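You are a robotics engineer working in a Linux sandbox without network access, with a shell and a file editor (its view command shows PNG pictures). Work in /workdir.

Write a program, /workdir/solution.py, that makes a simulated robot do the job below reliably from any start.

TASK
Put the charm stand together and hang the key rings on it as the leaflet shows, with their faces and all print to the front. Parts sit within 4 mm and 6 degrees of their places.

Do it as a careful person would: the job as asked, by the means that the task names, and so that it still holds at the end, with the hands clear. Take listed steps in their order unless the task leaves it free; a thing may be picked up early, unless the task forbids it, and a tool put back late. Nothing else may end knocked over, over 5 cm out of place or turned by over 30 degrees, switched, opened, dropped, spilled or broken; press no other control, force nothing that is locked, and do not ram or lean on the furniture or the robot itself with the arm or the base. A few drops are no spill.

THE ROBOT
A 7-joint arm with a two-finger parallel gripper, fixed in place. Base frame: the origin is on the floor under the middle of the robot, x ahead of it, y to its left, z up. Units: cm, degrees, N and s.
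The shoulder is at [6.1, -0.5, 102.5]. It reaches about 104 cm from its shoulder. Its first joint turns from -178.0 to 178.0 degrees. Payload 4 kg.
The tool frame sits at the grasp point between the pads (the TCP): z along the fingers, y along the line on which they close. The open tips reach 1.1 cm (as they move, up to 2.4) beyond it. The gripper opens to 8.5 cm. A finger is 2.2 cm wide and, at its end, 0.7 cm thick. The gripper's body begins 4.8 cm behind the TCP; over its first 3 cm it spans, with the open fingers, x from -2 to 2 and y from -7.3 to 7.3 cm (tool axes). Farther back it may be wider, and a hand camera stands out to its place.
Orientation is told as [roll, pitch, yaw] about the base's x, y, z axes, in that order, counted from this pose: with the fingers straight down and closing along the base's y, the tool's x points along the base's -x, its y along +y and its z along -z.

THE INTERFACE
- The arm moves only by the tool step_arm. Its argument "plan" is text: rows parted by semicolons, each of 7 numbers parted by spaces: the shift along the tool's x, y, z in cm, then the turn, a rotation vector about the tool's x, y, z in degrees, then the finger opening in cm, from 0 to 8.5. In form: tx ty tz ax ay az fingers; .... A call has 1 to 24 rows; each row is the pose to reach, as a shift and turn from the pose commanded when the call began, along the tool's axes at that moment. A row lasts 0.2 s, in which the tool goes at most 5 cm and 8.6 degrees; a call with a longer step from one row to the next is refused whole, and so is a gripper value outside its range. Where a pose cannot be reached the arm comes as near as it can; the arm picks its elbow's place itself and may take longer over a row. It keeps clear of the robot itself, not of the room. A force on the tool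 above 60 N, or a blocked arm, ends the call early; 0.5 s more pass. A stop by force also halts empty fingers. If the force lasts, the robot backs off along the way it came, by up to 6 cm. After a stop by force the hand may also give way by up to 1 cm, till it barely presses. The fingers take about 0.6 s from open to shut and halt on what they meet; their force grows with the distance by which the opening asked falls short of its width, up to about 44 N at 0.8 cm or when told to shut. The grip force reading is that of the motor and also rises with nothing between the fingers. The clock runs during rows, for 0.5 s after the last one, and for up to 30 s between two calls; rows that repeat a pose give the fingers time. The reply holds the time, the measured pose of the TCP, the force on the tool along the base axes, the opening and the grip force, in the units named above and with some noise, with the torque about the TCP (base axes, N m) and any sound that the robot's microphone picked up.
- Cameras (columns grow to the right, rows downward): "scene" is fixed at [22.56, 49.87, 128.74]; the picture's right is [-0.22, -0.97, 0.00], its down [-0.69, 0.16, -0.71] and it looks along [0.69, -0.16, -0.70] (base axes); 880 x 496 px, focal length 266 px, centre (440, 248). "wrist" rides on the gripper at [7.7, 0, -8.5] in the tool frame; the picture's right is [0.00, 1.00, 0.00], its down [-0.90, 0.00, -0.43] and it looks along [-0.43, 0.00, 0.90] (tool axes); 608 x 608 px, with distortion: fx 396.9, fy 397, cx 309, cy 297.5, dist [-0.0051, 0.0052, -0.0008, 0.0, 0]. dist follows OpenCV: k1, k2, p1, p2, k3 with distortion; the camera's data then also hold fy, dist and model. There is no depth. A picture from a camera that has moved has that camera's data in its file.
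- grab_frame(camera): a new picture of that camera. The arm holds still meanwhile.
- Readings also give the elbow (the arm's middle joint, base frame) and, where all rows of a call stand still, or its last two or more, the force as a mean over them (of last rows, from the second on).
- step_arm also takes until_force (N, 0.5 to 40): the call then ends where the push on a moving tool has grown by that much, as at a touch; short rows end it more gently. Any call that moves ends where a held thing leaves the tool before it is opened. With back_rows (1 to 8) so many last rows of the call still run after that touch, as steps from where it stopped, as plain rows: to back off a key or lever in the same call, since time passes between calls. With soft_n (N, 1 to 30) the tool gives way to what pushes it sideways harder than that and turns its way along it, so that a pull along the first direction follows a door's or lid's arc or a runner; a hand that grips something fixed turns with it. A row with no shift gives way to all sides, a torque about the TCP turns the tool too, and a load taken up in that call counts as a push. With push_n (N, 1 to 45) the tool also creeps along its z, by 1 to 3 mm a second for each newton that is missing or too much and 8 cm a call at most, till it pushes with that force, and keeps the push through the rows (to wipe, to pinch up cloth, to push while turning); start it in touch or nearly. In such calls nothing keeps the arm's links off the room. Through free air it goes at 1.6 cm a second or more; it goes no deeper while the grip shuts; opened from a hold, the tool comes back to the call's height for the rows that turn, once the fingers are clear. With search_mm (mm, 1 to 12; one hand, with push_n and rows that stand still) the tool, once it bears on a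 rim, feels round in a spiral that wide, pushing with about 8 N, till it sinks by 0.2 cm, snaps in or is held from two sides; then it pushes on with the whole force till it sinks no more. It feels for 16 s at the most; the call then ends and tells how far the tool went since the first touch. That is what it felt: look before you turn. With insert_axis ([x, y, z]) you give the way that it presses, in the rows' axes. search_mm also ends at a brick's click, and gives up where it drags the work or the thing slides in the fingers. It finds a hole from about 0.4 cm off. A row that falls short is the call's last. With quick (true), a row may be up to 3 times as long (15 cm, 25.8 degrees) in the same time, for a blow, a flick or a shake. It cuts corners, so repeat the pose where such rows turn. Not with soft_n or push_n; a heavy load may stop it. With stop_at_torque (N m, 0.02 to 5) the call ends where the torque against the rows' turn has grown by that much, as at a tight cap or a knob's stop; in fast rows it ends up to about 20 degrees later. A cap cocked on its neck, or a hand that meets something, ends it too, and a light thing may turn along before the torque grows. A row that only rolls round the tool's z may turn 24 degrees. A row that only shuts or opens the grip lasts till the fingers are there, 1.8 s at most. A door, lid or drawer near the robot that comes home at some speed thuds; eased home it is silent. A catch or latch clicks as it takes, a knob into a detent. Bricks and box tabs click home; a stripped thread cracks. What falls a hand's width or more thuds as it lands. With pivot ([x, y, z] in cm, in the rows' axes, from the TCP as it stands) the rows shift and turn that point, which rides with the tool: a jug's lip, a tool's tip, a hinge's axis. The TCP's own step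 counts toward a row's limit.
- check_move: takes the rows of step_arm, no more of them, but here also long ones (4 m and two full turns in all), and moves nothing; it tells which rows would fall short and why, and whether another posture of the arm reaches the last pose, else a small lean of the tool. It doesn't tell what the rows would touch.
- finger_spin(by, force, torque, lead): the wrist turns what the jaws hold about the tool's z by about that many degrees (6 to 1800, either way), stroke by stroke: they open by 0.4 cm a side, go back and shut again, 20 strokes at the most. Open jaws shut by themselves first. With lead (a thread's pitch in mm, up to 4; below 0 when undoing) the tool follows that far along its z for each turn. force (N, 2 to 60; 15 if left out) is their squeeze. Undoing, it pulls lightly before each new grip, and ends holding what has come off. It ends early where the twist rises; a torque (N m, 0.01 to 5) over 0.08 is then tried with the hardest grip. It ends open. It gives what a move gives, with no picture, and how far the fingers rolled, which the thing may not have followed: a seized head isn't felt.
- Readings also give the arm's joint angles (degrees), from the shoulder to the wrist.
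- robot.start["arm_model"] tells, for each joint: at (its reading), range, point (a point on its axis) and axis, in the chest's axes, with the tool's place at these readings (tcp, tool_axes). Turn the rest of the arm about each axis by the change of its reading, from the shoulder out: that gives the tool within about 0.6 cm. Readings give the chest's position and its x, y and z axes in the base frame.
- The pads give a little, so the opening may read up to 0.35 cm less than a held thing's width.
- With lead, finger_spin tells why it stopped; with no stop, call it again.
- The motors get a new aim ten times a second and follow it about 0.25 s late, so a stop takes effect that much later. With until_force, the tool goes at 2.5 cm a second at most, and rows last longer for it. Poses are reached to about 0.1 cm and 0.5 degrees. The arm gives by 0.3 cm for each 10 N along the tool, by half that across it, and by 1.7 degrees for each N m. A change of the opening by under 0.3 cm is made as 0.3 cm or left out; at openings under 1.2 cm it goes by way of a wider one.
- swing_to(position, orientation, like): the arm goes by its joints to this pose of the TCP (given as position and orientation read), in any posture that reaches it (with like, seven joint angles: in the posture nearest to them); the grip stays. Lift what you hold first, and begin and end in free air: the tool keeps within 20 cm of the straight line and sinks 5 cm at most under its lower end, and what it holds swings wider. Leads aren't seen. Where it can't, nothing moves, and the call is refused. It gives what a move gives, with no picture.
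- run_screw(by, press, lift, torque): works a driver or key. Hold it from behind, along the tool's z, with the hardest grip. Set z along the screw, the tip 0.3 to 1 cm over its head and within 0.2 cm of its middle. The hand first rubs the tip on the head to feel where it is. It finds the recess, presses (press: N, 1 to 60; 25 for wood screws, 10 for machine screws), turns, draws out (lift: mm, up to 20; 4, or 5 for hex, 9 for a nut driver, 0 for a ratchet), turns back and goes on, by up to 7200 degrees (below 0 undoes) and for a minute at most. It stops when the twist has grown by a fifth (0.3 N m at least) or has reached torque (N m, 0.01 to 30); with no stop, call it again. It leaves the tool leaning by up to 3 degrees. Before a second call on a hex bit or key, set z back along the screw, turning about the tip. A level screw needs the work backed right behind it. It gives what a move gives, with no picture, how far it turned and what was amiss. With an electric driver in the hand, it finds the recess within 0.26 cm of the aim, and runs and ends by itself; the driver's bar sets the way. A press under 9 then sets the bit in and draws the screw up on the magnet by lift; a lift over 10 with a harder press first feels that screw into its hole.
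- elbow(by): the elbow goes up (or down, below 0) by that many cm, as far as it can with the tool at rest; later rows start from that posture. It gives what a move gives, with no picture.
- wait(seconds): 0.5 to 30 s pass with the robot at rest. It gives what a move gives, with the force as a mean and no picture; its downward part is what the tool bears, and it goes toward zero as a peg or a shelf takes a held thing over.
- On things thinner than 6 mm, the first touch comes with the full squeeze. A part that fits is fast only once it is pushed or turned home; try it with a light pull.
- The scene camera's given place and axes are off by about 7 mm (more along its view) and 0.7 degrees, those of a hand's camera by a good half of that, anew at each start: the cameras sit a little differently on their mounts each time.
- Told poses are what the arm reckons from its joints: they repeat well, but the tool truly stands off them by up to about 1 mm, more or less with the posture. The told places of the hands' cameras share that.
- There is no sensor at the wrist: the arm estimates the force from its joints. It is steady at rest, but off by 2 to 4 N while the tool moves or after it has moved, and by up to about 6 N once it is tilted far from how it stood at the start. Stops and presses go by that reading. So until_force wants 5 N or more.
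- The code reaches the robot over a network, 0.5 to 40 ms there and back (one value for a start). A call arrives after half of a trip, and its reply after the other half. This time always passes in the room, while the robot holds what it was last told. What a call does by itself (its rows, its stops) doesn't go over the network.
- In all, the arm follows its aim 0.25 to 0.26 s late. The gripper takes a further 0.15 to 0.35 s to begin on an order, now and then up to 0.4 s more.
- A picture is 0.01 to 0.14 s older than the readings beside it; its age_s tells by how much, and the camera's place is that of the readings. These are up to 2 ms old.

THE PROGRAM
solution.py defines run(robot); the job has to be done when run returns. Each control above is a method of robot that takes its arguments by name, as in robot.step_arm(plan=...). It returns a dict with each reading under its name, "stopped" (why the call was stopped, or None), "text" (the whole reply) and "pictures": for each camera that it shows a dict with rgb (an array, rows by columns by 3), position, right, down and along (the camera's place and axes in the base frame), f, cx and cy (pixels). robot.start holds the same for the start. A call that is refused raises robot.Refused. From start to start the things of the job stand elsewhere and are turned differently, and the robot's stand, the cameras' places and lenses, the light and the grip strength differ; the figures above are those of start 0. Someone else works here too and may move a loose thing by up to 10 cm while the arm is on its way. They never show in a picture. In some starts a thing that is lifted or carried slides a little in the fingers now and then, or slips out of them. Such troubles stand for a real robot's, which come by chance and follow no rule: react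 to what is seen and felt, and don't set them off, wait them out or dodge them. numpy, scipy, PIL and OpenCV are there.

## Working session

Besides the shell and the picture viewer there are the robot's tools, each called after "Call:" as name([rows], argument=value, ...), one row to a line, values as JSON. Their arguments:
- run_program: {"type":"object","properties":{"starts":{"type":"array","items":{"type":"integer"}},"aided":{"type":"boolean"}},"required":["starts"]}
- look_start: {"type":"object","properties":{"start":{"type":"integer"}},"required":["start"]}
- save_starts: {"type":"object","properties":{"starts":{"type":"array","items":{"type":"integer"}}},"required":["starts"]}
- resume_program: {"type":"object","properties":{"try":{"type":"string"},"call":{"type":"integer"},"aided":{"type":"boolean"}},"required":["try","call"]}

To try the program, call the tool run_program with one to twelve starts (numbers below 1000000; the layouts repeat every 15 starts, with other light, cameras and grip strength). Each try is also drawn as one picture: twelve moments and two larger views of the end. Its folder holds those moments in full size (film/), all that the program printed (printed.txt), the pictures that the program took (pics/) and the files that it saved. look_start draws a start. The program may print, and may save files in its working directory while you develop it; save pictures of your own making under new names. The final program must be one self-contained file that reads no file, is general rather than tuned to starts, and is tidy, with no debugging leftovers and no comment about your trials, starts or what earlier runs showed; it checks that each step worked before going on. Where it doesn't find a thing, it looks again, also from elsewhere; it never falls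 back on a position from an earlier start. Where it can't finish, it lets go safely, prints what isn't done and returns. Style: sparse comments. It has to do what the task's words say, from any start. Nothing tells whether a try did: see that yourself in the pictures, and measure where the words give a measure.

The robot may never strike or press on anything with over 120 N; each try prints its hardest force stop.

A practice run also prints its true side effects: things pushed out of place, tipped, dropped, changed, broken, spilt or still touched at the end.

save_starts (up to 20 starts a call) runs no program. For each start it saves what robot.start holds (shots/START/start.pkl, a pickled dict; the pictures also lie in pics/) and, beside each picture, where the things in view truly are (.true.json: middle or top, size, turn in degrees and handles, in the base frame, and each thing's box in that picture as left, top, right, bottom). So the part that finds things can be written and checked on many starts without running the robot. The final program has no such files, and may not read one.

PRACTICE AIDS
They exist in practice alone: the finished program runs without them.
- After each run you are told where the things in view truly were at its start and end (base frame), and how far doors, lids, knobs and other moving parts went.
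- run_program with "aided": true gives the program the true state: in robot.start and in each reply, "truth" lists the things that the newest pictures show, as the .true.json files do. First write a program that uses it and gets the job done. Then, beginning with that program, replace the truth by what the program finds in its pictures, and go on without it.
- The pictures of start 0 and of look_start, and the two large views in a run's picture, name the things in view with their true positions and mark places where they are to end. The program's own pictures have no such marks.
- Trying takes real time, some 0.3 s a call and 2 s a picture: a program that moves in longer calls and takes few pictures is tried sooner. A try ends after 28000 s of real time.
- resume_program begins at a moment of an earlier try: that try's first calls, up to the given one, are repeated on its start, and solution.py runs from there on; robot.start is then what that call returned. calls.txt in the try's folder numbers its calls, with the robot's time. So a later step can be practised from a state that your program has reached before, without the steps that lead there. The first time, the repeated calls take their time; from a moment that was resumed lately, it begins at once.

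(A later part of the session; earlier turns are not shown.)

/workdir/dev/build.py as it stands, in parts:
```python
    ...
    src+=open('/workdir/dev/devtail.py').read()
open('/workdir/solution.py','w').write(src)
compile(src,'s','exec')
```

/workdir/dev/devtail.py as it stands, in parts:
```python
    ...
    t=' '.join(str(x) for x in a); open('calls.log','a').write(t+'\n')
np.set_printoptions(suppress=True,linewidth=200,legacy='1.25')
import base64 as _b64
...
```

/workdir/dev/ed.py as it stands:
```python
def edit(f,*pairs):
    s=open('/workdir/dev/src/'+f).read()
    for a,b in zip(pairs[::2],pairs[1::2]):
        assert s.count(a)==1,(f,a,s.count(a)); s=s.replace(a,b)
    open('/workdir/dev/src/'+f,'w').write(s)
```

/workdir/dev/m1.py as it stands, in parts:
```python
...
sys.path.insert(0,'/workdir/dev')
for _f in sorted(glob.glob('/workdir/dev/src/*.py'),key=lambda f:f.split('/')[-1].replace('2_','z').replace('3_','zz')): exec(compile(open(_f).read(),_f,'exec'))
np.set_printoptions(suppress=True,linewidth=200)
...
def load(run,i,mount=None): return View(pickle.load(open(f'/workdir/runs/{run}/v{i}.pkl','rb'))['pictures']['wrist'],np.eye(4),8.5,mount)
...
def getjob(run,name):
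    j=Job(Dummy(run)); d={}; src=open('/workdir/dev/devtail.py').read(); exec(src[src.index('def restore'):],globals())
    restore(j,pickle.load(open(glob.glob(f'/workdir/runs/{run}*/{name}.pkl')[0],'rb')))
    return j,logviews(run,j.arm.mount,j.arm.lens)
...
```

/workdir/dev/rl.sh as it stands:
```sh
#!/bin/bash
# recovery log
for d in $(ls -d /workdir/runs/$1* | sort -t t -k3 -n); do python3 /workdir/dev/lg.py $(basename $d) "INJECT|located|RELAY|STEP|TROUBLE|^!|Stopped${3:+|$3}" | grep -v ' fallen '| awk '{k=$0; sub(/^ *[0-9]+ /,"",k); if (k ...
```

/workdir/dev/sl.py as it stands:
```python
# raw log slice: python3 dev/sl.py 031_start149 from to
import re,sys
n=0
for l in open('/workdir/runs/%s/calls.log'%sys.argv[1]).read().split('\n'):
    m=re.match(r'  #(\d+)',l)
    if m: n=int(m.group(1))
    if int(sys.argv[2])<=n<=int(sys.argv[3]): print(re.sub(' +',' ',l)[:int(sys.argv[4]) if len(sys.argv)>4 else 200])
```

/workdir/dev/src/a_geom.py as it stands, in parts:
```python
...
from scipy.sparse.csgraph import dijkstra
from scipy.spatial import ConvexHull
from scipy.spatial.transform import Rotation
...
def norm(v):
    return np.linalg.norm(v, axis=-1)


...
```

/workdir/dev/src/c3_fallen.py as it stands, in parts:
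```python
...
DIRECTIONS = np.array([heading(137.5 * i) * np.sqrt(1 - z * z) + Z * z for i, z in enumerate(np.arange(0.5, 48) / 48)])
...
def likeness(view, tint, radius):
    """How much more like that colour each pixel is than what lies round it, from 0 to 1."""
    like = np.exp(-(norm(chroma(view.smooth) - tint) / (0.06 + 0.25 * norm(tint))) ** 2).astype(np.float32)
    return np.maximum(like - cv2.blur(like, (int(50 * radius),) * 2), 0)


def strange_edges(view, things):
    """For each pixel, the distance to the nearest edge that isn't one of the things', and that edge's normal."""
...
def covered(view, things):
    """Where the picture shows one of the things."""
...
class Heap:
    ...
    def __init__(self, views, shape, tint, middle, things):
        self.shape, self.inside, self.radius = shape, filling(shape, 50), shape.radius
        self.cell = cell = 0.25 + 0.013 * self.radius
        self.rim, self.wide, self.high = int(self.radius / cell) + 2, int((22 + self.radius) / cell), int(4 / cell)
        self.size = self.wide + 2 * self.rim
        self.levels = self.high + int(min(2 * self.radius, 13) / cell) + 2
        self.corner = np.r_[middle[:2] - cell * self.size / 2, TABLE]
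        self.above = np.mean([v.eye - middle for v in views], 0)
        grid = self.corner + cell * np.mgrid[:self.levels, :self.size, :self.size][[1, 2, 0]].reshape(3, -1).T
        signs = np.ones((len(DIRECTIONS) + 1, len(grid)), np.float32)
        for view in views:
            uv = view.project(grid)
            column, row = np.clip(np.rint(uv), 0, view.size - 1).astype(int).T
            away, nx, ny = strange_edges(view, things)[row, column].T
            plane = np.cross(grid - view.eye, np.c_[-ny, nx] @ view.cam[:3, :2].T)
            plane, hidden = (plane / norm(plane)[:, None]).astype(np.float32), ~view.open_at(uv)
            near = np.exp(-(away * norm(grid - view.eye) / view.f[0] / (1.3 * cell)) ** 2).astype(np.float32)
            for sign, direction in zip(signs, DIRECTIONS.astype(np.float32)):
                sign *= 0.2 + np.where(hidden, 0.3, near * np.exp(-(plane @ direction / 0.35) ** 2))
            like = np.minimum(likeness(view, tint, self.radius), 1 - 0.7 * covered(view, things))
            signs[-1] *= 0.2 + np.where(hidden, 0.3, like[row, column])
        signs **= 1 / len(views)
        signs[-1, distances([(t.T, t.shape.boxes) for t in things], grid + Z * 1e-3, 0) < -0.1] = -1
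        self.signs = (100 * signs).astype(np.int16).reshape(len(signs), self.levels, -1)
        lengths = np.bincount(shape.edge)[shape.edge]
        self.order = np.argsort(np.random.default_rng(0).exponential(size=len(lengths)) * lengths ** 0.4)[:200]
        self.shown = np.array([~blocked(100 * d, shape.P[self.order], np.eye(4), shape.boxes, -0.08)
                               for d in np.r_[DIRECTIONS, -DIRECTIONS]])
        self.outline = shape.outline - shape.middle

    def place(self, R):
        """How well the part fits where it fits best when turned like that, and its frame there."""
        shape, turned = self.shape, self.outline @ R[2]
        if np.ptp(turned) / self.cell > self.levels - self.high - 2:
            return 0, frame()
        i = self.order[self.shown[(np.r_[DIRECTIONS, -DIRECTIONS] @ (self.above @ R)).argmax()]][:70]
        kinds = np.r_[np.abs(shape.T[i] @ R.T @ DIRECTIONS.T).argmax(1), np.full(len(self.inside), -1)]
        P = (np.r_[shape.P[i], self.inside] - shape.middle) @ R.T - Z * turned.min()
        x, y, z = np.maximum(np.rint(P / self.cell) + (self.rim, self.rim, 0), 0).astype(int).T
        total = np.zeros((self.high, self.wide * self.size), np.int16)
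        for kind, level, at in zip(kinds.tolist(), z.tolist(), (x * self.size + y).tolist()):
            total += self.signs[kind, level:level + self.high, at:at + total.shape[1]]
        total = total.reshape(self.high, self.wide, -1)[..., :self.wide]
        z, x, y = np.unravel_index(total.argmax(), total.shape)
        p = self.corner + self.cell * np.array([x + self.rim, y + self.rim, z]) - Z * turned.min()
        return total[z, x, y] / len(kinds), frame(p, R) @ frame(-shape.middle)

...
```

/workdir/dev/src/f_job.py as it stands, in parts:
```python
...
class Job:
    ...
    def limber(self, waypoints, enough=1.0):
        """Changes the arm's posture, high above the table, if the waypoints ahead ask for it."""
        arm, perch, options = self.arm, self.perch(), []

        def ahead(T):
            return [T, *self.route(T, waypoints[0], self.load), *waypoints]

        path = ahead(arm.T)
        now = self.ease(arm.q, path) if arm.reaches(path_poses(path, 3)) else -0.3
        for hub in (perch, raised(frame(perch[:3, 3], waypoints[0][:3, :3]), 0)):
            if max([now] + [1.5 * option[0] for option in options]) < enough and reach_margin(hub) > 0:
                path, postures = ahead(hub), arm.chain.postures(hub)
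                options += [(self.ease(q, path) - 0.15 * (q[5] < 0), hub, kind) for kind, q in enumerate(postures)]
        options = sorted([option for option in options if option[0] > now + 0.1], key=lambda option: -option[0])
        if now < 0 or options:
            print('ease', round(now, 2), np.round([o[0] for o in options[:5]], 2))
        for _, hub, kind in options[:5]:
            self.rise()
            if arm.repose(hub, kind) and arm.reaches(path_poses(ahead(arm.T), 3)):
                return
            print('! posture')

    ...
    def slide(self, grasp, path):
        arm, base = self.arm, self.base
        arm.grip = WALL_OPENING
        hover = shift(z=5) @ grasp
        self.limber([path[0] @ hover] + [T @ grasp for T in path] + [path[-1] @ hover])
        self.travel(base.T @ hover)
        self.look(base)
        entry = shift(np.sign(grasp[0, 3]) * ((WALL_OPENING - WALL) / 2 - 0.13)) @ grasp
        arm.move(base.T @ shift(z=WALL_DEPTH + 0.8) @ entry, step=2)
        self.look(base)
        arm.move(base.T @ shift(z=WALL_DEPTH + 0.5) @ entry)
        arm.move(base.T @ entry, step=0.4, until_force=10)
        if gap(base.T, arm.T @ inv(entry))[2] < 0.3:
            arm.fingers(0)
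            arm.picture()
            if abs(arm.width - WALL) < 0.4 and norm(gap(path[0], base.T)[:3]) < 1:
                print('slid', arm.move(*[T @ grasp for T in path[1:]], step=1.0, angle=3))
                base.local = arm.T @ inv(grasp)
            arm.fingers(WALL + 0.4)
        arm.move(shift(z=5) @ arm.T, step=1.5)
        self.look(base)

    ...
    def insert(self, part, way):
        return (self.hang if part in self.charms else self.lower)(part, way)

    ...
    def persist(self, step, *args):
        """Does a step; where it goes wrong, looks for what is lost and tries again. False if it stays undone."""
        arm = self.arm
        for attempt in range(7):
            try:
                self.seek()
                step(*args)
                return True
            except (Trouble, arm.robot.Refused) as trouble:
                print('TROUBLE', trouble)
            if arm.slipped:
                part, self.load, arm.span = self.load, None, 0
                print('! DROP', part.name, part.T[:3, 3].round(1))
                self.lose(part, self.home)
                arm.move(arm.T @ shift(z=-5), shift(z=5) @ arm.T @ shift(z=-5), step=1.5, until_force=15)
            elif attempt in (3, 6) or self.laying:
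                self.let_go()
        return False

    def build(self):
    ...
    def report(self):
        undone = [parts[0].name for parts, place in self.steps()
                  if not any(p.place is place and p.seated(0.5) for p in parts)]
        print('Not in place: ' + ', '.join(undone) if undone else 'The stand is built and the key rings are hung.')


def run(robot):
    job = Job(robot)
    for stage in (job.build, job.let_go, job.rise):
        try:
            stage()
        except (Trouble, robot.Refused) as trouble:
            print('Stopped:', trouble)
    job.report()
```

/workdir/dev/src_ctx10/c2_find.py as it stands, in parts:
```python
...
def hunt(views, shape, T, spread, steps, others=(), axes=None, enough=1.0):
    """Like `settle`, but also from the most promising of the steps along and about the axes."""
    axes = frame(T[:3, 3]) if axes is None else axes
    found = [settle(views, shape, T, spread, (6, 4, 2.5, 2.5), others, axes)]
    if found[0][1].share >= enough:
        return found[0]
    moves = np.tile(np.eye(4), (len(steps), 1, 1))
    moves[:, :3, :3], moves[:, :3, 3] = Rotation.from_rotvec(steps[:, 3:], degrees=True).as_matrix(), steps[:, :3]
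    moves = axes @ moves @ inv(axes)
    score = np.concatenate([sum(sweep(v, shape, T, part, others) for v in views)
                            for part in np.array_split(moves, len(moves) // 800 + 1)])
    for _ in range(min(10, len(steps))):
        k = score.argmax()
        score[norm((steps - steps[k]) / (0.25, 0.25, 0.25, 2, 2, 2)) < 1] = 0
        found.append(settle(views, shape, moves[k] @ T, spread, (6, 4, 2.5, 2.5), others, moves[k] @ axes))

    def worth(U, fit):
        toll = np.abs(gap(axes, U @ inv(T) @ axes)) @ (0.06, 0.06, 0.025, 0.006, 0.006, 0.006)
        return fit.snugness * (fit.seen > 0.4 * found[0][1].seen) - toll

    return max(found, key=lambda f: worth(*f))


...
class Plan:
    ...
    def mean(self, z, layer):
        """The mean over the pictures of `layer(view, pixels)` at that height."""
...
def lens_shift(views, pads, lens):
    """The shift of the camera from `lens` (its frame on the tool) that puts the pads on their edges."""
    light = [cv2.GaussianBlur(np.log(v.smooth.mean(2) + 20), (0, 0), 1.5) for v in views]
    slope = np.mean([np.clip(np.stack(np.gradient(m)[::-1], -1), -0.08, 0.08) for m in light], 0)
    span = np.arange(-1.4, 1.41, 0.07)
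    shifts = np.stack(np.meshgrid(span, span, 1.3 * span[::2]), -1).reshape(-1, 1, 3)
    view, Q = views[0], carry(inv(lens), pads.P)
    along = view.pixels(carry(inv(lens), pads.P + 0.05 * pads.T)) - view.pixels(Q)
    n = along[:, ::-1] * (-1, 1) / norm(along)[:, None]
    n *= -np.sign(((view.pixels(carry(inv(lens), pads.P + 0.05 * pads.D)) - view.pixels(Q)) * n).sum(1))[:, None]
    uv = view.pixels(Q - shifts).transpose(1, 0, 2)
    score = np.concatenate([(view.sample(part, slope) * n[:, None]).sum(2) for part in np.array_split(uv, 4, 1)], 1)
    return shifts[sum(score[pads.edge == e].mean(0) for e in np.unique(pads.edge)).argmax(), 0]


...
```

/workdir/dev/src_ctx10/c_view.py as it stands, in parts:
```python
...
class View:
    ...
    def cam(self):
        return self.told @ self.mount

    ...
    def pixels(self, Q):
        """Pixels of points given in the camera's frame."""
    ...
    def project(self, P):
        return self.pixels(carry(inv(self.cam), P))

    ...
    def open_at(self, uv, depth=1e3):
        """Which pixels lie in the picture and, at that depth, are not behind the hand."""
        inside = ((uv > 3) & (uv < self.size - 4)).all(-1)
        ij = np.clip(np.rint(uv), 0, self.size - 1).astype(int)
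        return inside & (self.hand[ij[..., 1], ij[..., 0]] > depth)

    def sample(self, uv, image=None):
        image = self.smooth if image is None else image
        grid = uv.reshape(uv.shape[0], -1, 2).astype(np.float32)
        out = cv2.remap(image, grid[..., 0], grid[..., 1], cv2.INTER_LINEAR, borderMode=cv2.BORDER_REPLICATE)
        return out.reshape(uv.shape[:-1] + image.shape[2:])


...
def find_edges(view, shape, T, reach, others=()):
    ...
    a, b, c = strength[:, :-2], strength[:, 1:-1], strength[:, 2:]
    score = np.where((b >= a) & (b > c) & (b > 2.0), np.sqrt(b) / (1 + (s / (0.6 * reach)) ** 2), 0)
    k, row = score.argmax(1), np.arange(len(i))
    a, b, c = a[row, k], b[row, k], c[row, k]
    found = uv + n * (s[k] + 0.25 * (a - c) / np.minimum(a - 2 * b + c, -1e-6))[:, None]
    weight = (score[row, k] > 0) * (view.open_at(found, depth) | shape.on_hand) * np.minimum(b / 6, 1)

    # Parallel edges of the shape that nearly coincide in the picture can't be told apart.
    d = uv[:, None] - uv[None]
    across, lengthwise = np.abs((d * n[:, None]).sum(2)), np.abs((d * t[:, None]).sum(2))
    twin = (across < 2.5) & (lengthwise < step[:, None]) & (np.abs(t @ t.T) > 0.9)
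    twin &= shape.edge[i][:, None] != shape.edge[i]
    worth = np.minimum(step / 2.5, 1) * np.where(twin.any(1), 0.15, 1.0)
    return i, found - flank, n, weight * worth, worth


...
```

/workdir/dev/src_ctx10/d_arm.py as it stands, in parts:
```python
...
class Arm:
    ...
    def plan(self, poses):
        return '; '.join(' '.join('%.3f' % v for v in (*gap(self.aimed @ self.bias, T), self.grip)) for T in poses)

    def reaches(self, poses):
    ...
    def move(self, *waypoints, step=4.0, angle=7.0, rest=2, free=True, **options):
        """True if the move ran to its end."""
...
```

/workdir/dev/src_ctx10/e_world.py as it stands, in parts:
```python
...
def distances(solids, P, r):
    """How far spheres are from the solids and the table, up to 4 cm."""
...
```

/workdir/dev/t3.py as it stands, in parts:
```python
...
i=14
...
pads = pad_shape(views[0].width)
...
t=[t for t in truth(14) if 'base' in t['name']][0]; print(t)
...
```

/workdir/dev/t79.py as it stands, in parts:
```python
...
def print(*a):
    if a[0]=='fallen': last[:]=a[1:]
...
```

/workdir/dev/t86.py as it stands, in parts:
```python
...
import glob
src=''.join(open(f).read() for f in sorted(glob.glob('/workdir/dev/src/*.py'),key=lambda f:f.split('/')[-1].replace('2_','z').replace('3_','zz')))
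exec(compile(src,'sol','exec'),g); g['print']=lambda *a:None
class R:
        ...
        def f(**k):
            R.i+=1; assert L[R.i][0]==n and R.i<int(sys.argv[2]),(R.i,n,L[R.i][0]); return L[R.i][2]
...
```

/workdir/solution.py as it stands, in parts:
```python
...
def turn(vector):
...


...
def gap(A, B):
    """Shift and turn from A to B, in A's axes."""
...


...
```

```bash
cd /workdir; cat > /tmp/e.py <<'EOF'
import sys; sys.path.insert(0,'/workdir/dev')
from ed import edit
edit('a_geom.py','import ConvexHull','import ConvexHull, KDTree')
edit('c_view.py',
'''    d = uv[:, None] - uv[None]
    across, lengthwise = np.abs((d * n[:, None]).sum(2)), np.abs((d * t[:, None]).sum(2))
    twin = (across < 2.5) & (lengthwise < step[:, None]) & (np.abs(t @ t.T) > 0.9)
    twin &= shape.edge[i][:, None] != shape.edge[i]
    worth = np.minimum(step / 2.5, 1) * np.where(twin.any(1), 0.15, 1.0)
''','''    pairs = KDTree(uv).query_pairs(np.hypot(2.5, step.max()), output_type='ndarray')
    a, b = np.r_[pairs, pairs[:, ::-1]].T
    across, lengthwise = (np.abs(((uv[a] - uv[b]) * axis[a]).sum(1)) for axis in (n, t))
    twin = (across < 2.5) & (lengthwise < step[a]) & (np.abs((t[a] * t[b]).sum(1)) > 0.9)
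    twin &= shape.edge[i[a]] != shape.edge[i[b]]
    worth = np.minimum(step / 2.5, 1) * np.where(np.isin(row, a[twin]), 0.15, 1.0)
''')
edit('c2_find.py',
'''    uv = view.pixels(Q - shifts).transpose(1, 0, 2)
    score = np.concatenate([(view.sample(part, slope) * n[:, None]).sum(2) for part in np.array_split(uv, 4, 1)], 1)
    return shifts[sum(score[pads.edge == e].mean(0) for e in np.unique(pads.edge)).argmax(), 0]
''','''    weight = n / np.bincount(pads.edge)[pads.edge, None]
    score = [(view.sample(view.pixels(Q - part), slope) * weight).sum((1, 2)) for part in np.array_split(shifts, 20)]
    return shifts[np.concatenate(score).argmax(), 0]
''',
'''np.array_split(moves, len(moves) // 800 + 1)''','''np.array_split(moves, len(moves) * len(shape.P) // 400000 + 1)''')
edit('c3_fallen.py',
'''        signs = np.ones((len(DIRECTIONS) + 1, len(grid)), np.float32)
        for view in views:
            uv = view.project(grid)
            column, row = np.clip(np.rint(uv), 0, view.size - 1).astype(int).T
            away, nx, ny = strange_edges(view, things)[row, column].T
            plane = np.cross(grid - view.eye, np.c_[-ny, nx] @ view.cam[:3, :2].T)
            plane, hidden = (plane / norm(plane)[:, None]).astype(np.float32), ~view.open_at(uv)
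            near = np.exp(-(away * norm(grid - view.eye) / view.f[0] / (1.3 * cell)) ** 2).astype(np.float32)
            for sign, direction in zip(signs, DIRECTIONS.astype(np.float32)):
                sign *= 0.2 + np.where(hidden, 0.3, near * np.exp(-(plane @ direction / 0.35) ** 2))
            like = np.minimum(likeness(view, tint, self.radius), 1 - 0.7 * covered(view, things))
            signs[-1] *= 0.2 + np.where(hidden, 0.3, like[row, column])
        signs **= 1 / len(views)
        signs[-1, distances([(t.T, t.shape.boxes) for t in things], grid + Z * 1e-3, 0) < -0.1] = -1
        self.signs = (100 * signs).astype(np.int16).reshape(len(signs), self.levels, -1)
''','''        maps = [np.dstack([strange_edges(v, things), np.minimum(likeness(v, tint, self.radius), 1 - 0.7 * covered(v, things))])
                for v in views]
        self.signs = np.zeros((len(DIRECTIONS) + 1, self.levels, len(grid)), np.int16)
        for level in range(self.levels):
            P = grid + Z * (level * cell + 1e-3)
            signs = np.prod([self.evidence(P, *seen) for seen in zip(views, maps)], 0) ** (1 / len(views))
            signs[-1, distances([(t.T, t.shape.boxes) for t in things], P, 0) < -0.1] = -1
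            self.signs[:, level] = 100 * signs
''',
'''        grid = self.corner + cell * np.mgrid[:self.levels, :self.size, :self.size][[1, 2, 0]].reshape(3, -1).T
''','''        grid = self.corner + cell * np.mgrid[:self.size, :self.size, :1].reshape(3, -1).T
''',
'''    def place(self, R):
''','''    def evidence(self, P, view, maps):
        """What one picture tells of each sign at these points."""
        uv = view.project(P)
        column, row = np.clip(np.rint(uv), 0, view.size - 1).astype(int).T
        away, nx, ny, like = maps[row, column].T
        plane = np.cross(P - view.eye, np.c_[-ny, nx] @ view.cam[:3, :2].T)
        miss = away * norm(P - view.eye) / view.f[0] / (1.3 * self.cell)
        edges = np.exp(-miss ** 2 - (DIRECTIONS @ plane.T / norm(plane) / 0.35) ** 2)
        return 0.2 + np.where(view.open_at(uv), np.r_[edges, [like]], 0.3)

    def place(self, R):
''')
EOF
python3 /tmp/e.py; export OMP_NUM_THREADS=1; python3 dev/t86.py 036_start168 260 & python3 dev/t79.py 032_ | cut -c1-100; wait; python3 dev/sl.py 036_start163 30 135 140 | grep -v 'step_ t=.*q= $\|^load\|^look\|^held\|until_force' | head -60
```

```text
032_start143 L0 rail tilt 172: 0.11 -1 [0.58 0.58 0.58] 0.85 33s
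032_start143 L3 rail tilt 34: 0.13 -2 [0.76 0.76 0.76] 0.98 32s
032_start143 L4 header tilt 0: 0.06 0 [0.77] 0.96 5s
032_start144 L0 rail tilt 172: 0.19 -1 [0.77] 0.92 5s
032_start146 L0 rail tilt 63: 0.09 1 [0.79 0.79 0.78] 0.95 32s
032_start149 L0 rail tilt 0: 0.06 1 [0.84] 0.98 3s
032_start149 L1 rail tilt 110: 0.11 1 [0.69 0.69 0.46] 0.9 29s
032_start150 L0 rail tilt 33: 0.09 -1 [0.87 0.87 0.64] 0.99 33s
032_start150 L1 rail tilt 111: 0.12 1 [0.66 0.66 0.66] 0.89 32s
032_start150 L3 header tilt 0: 0.12 0 [0.8] 0.94 5s
032_start151 L0 rail tilt 130: 0.43 -1 [0.65 0.65 0.65] 0.86 35s
032_start151 L1 rail tilt 130: 0.26 -0 [0.49 0.49 0.48] 0.72 34s
032_start151 L3 rail tilt 64: NONE [0.5 0.5 0.5] 0.61 23s
12 13 [0.72 0.85 0.86 0.89 0.9  0.92 0.94 0.95 0.96 0.98 0.98 0.99]
ended (153, 'swing_to', 'step_arm')
{'route': (14, 25.72), 'lens_shift': (40, 0.22), 'guesses': (39, 8.96), 'find_edges': (19, 23.91), 'Slides': (94, 27.92), 'sweep': (23, 1.28), 'Heap': (195, 3.31), 'Heap.guesses': (6, 15.88)} now 0.0
 #31 step_ t=80 p=[29.21, 33.28, 112.57] w=8.50 F=[-1, -2, 2] q=[31, -11, -18, 111, -9, 44, 9] 
 #37 step_ t=85 p=[57.88, 29.89, 114.54] w=8.50 F=[-2, -2, 3] q=[21, 11, -9, 89, 4, 36, -3] 
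 #40 step_ t=88 p=[67.32, 8.56, 114.64] w=8.50 F=[-2, -2, 2] q=[6, 14, -1, 86, 0, 37, 0] 
found base (array([68.03, 21.78, 73.93]), -126.1)
slide [8.34 8.29 8.03 8.19 8.14 8.09] [32]
 #47 step_ t=107 p=[62.47, 10.24, 83.29] w=2.48 F=[0, 0, 2] q=[16, 43, 3, 84, 7, 46, -54] 
 #55 step_ t=119 p=[72.65, 16.92, 78.34] w=1.84 F=[-2, -1, 4] q=[9, 59, -12, 60, 14, 51, -11] 
 #56 step_ t=123 p=[76.05, 19.23, 78.33] w=1.84 F=[2, 2, 2] q=[5, 69, -25, 40, 18, 65, 39] 
slid True
slide [8.34 8.29 8.24 8.19 8.14 8.09] []
STEP side panel 1.5 tilt 50 0.9 0.0
 #62 step_ t=144 p=[69.37, -0.55, 87.16] w=2.88 F=[-3, -2, 3] q=[-51, 62, -56, 92, 2, 21, 70] 
off free [-0.01 0.04 -0.06 -0.06 0.11 0.06]
seen side panel [ 0.01 0.02 0.02 -0.1 -0.02 -0.24] 0.98 203
STEP side panel 1.5 tilt 50 0.9 0.0
 #83 step_ t=173 p=[74.92, -5.5, 87.24] w=2.88 F=[-3, -2, 3] q=[-49, 67, -56, 75, 5, 33, 70] 
 #90 step_ t=185 p=[52.49, 26.44, 88.78] w=0.86 F=[-2, -2, 2] q=[-28, 49, -56, 123, -2, -10, 56] 
off free [ 0.01 0.02 -0.05 -0.12 -0.02 -0.01]
seen side panel [ 0.01 -0.12 0.16 -0.25 -0.04 -0.07] 0.93 197
STEP rail 0.31 tilt 10 0.9 0.5
ease -1.18 [ 0.28 -0.14 -0.82]
 #108 step_ t=206 p=[52.39, 25.05, 114.68] w=1.80 F=[-2, -1, 2] q=[13, 5, -16, 93, 2, 45, -2] 
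 #109 swing t=216 p=[52.36, 25.13, 114.61] w=1.80 F=[-3, -2, 2] q=[-32, 28, -93, 92, -129, -60, 140] 
! posture
 #111 swing t=218 p=[52.37, 25.08, 114.6] w=1.80 F=[-4, -2, 4] q=[-32, 20, -82, 92, -143, -52, 150] 
! posture
 #113 swing t=220 p=[52.37, 25.15, 114.61] w=1.80 F=[-2, -2, 3] q=[-14, 8, -50, 92, -166, -46, 169] 
! posture
 #116 step_ t=226 p=[44.39, 38.39, 88.11] w=2.09 F=[0, -1, 1] q=[38, 48, -21, 66, -158, -78, 4] 
ease 0.05 [0.9 0.71 0.69 0.56 0.49]
 #128 step_ t=242 p=[42.52, 38.53, 104.13] w=0.86 F=[-1, -2, 2] q=[20, 28, -56, 88, -130, -69, 86] 
 #129 step_ t=245 p=[42.26, 38.17, 122.66] w=0.86 F=[-1, -1, 2] q=[-12, 24, -92, 78, -138, -69, 150] 
 #130 swing t=249 p=[58.41, 36.7, 123.01] w=0.86 F=[-4, -3, 3] q=[-16, 17, -65, 97, -108, -19, 118] 
! posture
 #131 swing t=250 p=[58.42, 36.7, 122.98] w=0.86 F=[-4, -3, 3] q=[-15, 17, -65, 97, -108, -19, 118] 
! posture
 #132 swing t=250 p=[58.42, 36.7, 122.98] w=0.86 F=[-4, -3, 3] q=[-15, 17, -65, 97, -108, -19, 118] 
! posture
 #133 swing t=251 p=[58.42, 36.7, 122.99] w=0.86 F=[-4, -3, 3] q=[-15, 17, -65, 97, -108, -19, 118] 
! posture
 #134 swing t=252 p=[58.42, 36.7, 122.98] w=0.86 F=[-4, -3, 3] q=[-15, 17, -65, 97, -108, -19, 118] 
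 #135 swing t=259 p=[58.43, 36.71, 123.0] w=0.86 F=[-4, -3, 4] q=[95, 15, 77, 100, -73, 21, 63] 
! posture
```

```bash
cd /workdir; cat > dev/cm.py <<'EOF'
import sys,pickle
L=pickle.load(open('/workdir/runs/%s/log.pkl'%sys.argv[1],'rb'))
for i in range(int(sys.argv[2]),int(sys.argv[3])):
    n,k,r=L[i]
    if n=='check_move': print(i,k['plan'].count(';')+1,r['text'].split('truth')[0][:260].replace('\n',' '))
    elif n=='swing_to': print(i,'swing like',[round(a) for a in k['like']],'->',[round(a) for a in r['joint angles']])
EOF
python3 dev/cm.py 036_start163 100 150;  python3 dev/sl.py 036_start163 135 200 140 | grep -v 'step_ t=.*q= $\|^load\|^look\|^held\|until_force\|flip' | head -30
```

```text
102 24 every row is in reach
103 13 every row is in reach
104 12 every row is in reach
105 11 every row is in reach
106 11 every row is in reach
107 13 every row is in reach
109 swing like [-32, 28, -92, 92, -131, -59, 142] -> [-32, 29, -94, 93, -129, -60, 140]
110 24 would fall short: row 16, 17, 18, 19, 20, 21, 22, 23, 24 (row 16: joint 7 at its end (1 is at the shoulder); short by 1.6 cm and 118.0 degrees; another posture of the arm reaches the last pose)
111 swing like [-32, 19, -80, 92, -146, -51, 153] -> [-32, 20, -82, 93, -143, -52, 151]
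112 24 would fall short: row 16, 17, 18, 19, 20, 21, 22, 23, 24 (row 16: joint 7 at its end (1 is at the shoulder); short by 1.6 cm and 118.0 degrees; another posture of the arm reaches the last pose)
113 swing like [-13, 8, -48, 93, -168, -46, 171] -> [-15, 9, -50, 93, -166, -46, 169]
114 24 would fall short: row 16, 17, 18, 19, 20, 21, 22, 23, 24 (row 16: joint 7 at its end (1 is at the shoulder); short by 1.6 cm and 118.0 degrees; another posture of the arm reaches the last pose)
115 24 every row is in reach
123 24 every row is in reach
124 24 every row is in reach
125 24 every row is in reach
126 21 every row is in reach
127 19 every row is in reach
130 swing like [-13, 24, -92, 78, -138, -69, 151] -> [-16, 17, -66, 97, -108, -19, 119]
131 swing like [-16, 17, -66, 97, -108, -19, 119] -> [-16, 17, -66, 97, -108, -19, 119]
132 swing like [-16, 17, -66, 97, -108, -19, 119] -> [-16, 17, -66, 97, -108, -19, 119]
133 swing like [-16, 17, -66, 97, -108, -19, 119] -> [-16, 17, -66, 97, -108, -19, 119]
134 swing like [-16, 17, -66, 97, -108, -19, 119] -> [-16, 17, -66, 97, -108, -19, 119]
135 swing like [97, 18, 82, 100, -76, 25, 66] -> [96, 16, 77, 100, -73, 22, 64]
146 24 would fall short: row 20, 21, 22, 23, 24 (row 20: joint 6 at its end (1 is at the shoulder); short by 2.2 cm and 188.0 degrees; another posture of the arm reaches the last pose)
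147 20 every row is in reach
148 16 every row is in reach
149 12 every row is in reach
 #135 swing t=259 p=[58.43, 36.71, 123.0] w=0.86 F=[-4, -3, 4] q=[95, 15, 77, 100, -73, 21, 63] 
! posture
 #136 step_ t=264 p=[64.27, 23.35, 98.8] w=0.86 F=[1, -1, 0] q=[28, 58, 48, 29, -46, 108, 139] 
off free [ 0.02 0.03 -0.02 0.1 0.1 0.24]
seen rail [-0.13 0.02 0.05 1. -0.52 0.1 ] 1.0 317
STEP rail 1.43 tilt 26 0.9 0.1
ease -0.3 [1. 1. 1. 1. 1.]
 #151 step_ t=282 p=[55.3, 19.23, 114.3] w=1.80 F=[-3, -1, 3] q=[88, 25, 99, 95, -47, 60, 43] 
 #153 swing t=289 p=[55.01, 19.35, 114.64] w=1.80 F=[-2, -1, 2] q=[23, 4, 2, 93, 0, 45, 0] 
 #156 step_ t=292 p=[44.84, 32.07, 84.75] w=2.09 F=[0, -2, 2] q=[26, 30, -12, 118, -4, 6, 20] 
TROUBLE the load slipped out of the fingers
! DROP rail [47.4 35. 78. ]
 #166 step_ t=312 p=[41.97, 28.9, 101.41] w=8.50 F=[-1, -2, 2] q=[11, 12, -32, 104, 10, 45, -9] 
 #169 step_ t=316 p=[28.32, 30.96, 93.76] w=8.50 F=[-3, -2, 4] q=[86, 19, -7, 135, 76, 54, -148] 
 reg [-0.12 0.02 -0.04 0.01 -0.05 -0.01 -0.04 -0.01 -0.02 0.17 -0.08 -0.09 -0. 0. 0.06] 0.82
fallen [0.68 0.68 0.68 0.68 0.68] 0.9
located rail [44.7 36.7 76.8] axes up [ 0.02 -0.93 -0.35]
SAVED L0 at call 170
rest 0.8
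RELAY rail 5.8 [-0. -2.1 2. ] [-0. 0.97 -0.26] [[0.0, 0.0, -1.0], [0.0, -1.0, 0.0]]
ease -1.41 [ 0.59 -0.08 -0.33 -0.35 -0.48]
 #177 step_ t=350 p=[36.87, 42.72, 114.67] w=8.50 F=[-2, -1, 2] q=[16, 7, -43, 92, 10, 45, -8] 
 #178 swing t=362 p=[36.79, 42.78, 114.62] w=8.50 F=[-2, -1, 2] q=[70, 38, -6, 44, -141, -110, -108] 
 #181 step_ t=365 p=[40.18, 40.49, 84.61] w=6.98 F=[-2, -1, 2] q=[64, 50, -6, 79, -139, -70, -133] 
 #188 step_ t=378 p=[64.01, 27.09, 105.81] w=5.87 F=[-1, -1, 0] q=[1, 45, -53, 52, -148, -80, 15] 
 #196 step_ t=393 p=[48.04, 19.45, 116.47] w=8.53 F=[-2, -2, 4] q=[-62, 28, -121, 112, -116, -51, 115] 
```

```bash
cd /workdir; cat > /tmp/e.py <<'EOF'
import sys,re,glob; sys.path.insert(0,'/workdir/dev')
from ed import edit
edit('f_job.py',
'''                print('slid', arm.move(*[T @ grasp for T in path[1:]], step=1.0, angle=3))
''','''                arm.move(*[T @ grasp for T in path[1:]], step=1.0, angle=3)
''',
'''        if now < 0 or options:
            print('ease', round(now, 2), np.round([o[0] for o in options[:5]], 2))
''','''        print('ease', round(now, 2), np.round([o[0] for o in options[:5]], 2)) if now < 0 or options else 0
''',
'''                print('TROUBLE', trouble)
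''','''                PRINT('Trouble: %s.' % trouble)
''',
"        print('Not in place","        PRINT('Not in place",
'''        except (Trouble, robot.Refused) as trouble:
            print('Stopped:', trouble)''','''        except Exception as trouble:
            PRINT('Stopped: %s.' % trouble)''')
edit('d_arm.py',
'''        return '; '.join(' '.join('%.3f' % v for v in (*gap(self.aimed @ self.bias, T), self.grip)) for T in poses)
''','''        """The rows as text; their turns run on beyond half a turn."""
        rows = np.array([[*gap(self.aimed @ self.bias, T), self.grip] for T in poses])
        for before, now in zip(rows[:, 3:6], rows[1:, 3:6]):
            if norm(now - before) > 200:
                now *= 1 - 360 / norm(now)
        return '; '.join(' '.join('%.3f' % v for v in row) for row in rows)
''')
for f in glob.glob('/workdir/dev/src/*.py'):
    s=open(f).read(); s=re.sub(r'(?m)^(\s*)print\(',r'\1debug(',s).replace('PRINT(','print('); open(f,'w').write(s)
s=open('/workdir/dev/build.py').read()
s=s.replace("open('/workdir/solution.py','w')","else:\n    import re; src=re.sub(r'(?m)^ *debug\\(.*\\n','',src)\nopen('/workdir/solution.py','w')")
open('/workdir/dev/build.py','w').write(s)
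s=open('/workdir/dev/devtail.py').read()
s=s.replace("np.set_printoptions","def debug(*a): print(*a)\nnp.set_printoptions",1); open('/workdir/dev/devtail.py','w').write(s)
EOF
python3 /tmp/e.py; head -5 dev/m1.py; sed -n 75,79p dev/m1.py; grep -n "TROUBLE" dev/*.sh dev/lg.py dev/sl.py | cut -c1-60; sed -i 's/TROUBLE/Trouble/g' dev/rl.sh dev/lg.py; grep -c . dev/src/*.py; grep -n 'print(' dev/src/*.py | cut -c1-120
```

```text
import sys,pickle,glob,json,time
sys.path.insert(0,'/workdir/dev')
for _f in sorted(glob.glob('/workdir/dev/src/*.py'),key=lambda f:f.split('/')[-1].replace('2_','z').replace('3_','zz')): exec(compile(open(_f).read(),_f,'exec'))
np.set_printoptions(suppress=True,linewidth=200)
from PIL import Image
def layout(i):
    j=Job(Dummy(RUNS[i]))
    for t,l in zip(j.world.things,pickle.load(open(f'/workdir/dev/world{i}.pkl','rb'))): t.local=l
    for c,k in zip(j.charms,'orange orange green green yellow blue yellow blue'.split()): c.colour=k
    return j
dev/rl.sh:3:for d in $(ls -d /workdir/runs/$1* | sort -t t -
dev/lg.py:9:        if l.startswith(('!','TROUBLE','SLID')):
dev/lg.py:11:        keep=l.startswith(('STEP','!','TROUBLE'
dev/lg.py:12:        if l.startswith('! DROP') or l.startswi
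dev/src/a_geom.py:137
dev/src/b_shapes.py:161
dev/src/c2_find.py:137
dev/src/c3_fallen.py:175
dev/src/c_view.py:152
dev/src/d_arm.py:157
dev/src/e2_ways.py:168
dev/src/e3_drag.py:91
dev/src/e_world.py:112
dev/src/f_job.py:584
dev/src/f_job.py:618:                print('Trouble: %s.' % trouble)
dev/src/f_job.py:641:        print('Not in place: ' + ', '.join(undone) if undone else 'The stand is built and the key r
dev/src/f_job.py:650:            print('Stopped: %s.' % trouble)
```

```bash
cd /workdir; ls dev dev/src; wc -l dev/src/*; cat dev/build.py
```

```text
dev:
bench.pkl
bench.py
build.py
c2_old.py
cm.py
data
dd.py
devtail.py
ed.py
ends.py
go.sh
inject.py
leaf0.npy
leaflet0.npy
leaflet1.npy
leaflet10.npy
leaflet11.npy
leaflet12.npy
leaflet13.npy
leaflet14.npy
leaflet2.npy
leaflet3.npy
leaflet4.npy
leaflet5.npy
leaflet6.npy
leaflet7.npy
leaflet8.npy
leaflet9.npy
lg.py
lib0.py
m1.py
m10.py
m2.py
m3.py
m4.py
m5.py
m6.py
m7.py
m8.py
m9.py
meas0.py
mont.py
mount0.npy
mount0_fine.npy
mount1.npy
mount10.npy
mount11.npy
mount12.npy
mount13.npy
mount14.npy
mount2.npy
mount3.npy
mount4.npy
mount5.npy
mount6.npy
mount7.npy
mount8.npy
mount9.npy
replay.py
rl.sh
score.py
sl.py
slips.py
src
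src_ctx10
src_ctx5
src_ctx6
src_ctx7
src_ctx8
t1.py
t10.py
t11.py
t12.py
t13.py
t2.py
t20.py
t21.py
t22.py
t23.py
t24.py
t25.py
t26.py
t27.py
t3.py
t30.py
t31.py
t32.py
t32b.py
t33.py
t4.py
t40.py
t41.py
t42.py
t43.py
t5.py
t50.py
t51.py
t6.py
t60.py
t61.py
t62.py
t63.py
t64.py
t65.py
t66.py
t67.py
t68.py
t69.py
t7.py
t70.py
t71.py
t72.py
t73.py
t74.py
t75.py
t76.py
t77.py
t78.py
t79.py
t8.py
t80.py
t81.py
t82.py
t83.py
t84.py
t85.py
t86.py
t9.py
world0.pkl
world1.pkl
world10.pkl
world11.pkl
world12.pkl
world13.pkl
world14.pkl
world2.pkl
world3.pkl
world4.pkl
world5.pkl
world6.pkl
world7.pkl
world8.pkl
world9.pkl
x1.py
x10.py
x11.py
x2.py
x3.py
x4.py
x5.py
x6.py
x7.py
x8.py
x8b.py
x8s.py
x9.py
x9s.py
x_survey.py

dev/src:
a_geom.py
b_shapes.py
c2_find.py
c3_fallen.py
c_view.py
d_arm.py
e2_ways.py
e3_drag.py
e_world.py
f_job.py
   194 dev/src/a_geom.py
   208 dev/src/b_shapes.py
   171 dev/src/c2_find.py
   212 dev/src/c3_fallen.py
   184 dev/src/c_view.py
   191 dev/src/d_arm.py
   215 dev/src/e2_ways.py
   104 dev/src/e3_drag.py
   146 dev/src/e_world.py
   651 dev/src/f_job.py
  2276 total
import sys,glob,base64
args=sys.argv[1:]
src=''.join(open(f).read() for f in sorted(glob.glob('/workdir/dev/src/*.py'),key=lambda f:f.split('/')[-1].replace('2_','z').replace('3_','zz')))
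if args and args[0]!='final':
    if args[0]!='-': src+='\n'+open(args[0]).read()
    src+='\nSTATE=%r\n'%(base64.b64encode(open(args[1],'rb').read()) if len(args)>1 else None)
    src+=open('/workdir/dev/devtail.py').read()
else:
    import re; src=re.sub(r'(?m)^ *debug\(.*\n','',src)
open('/workdir/solution.py','w').write(src)
compile(src,'s','exec')
```

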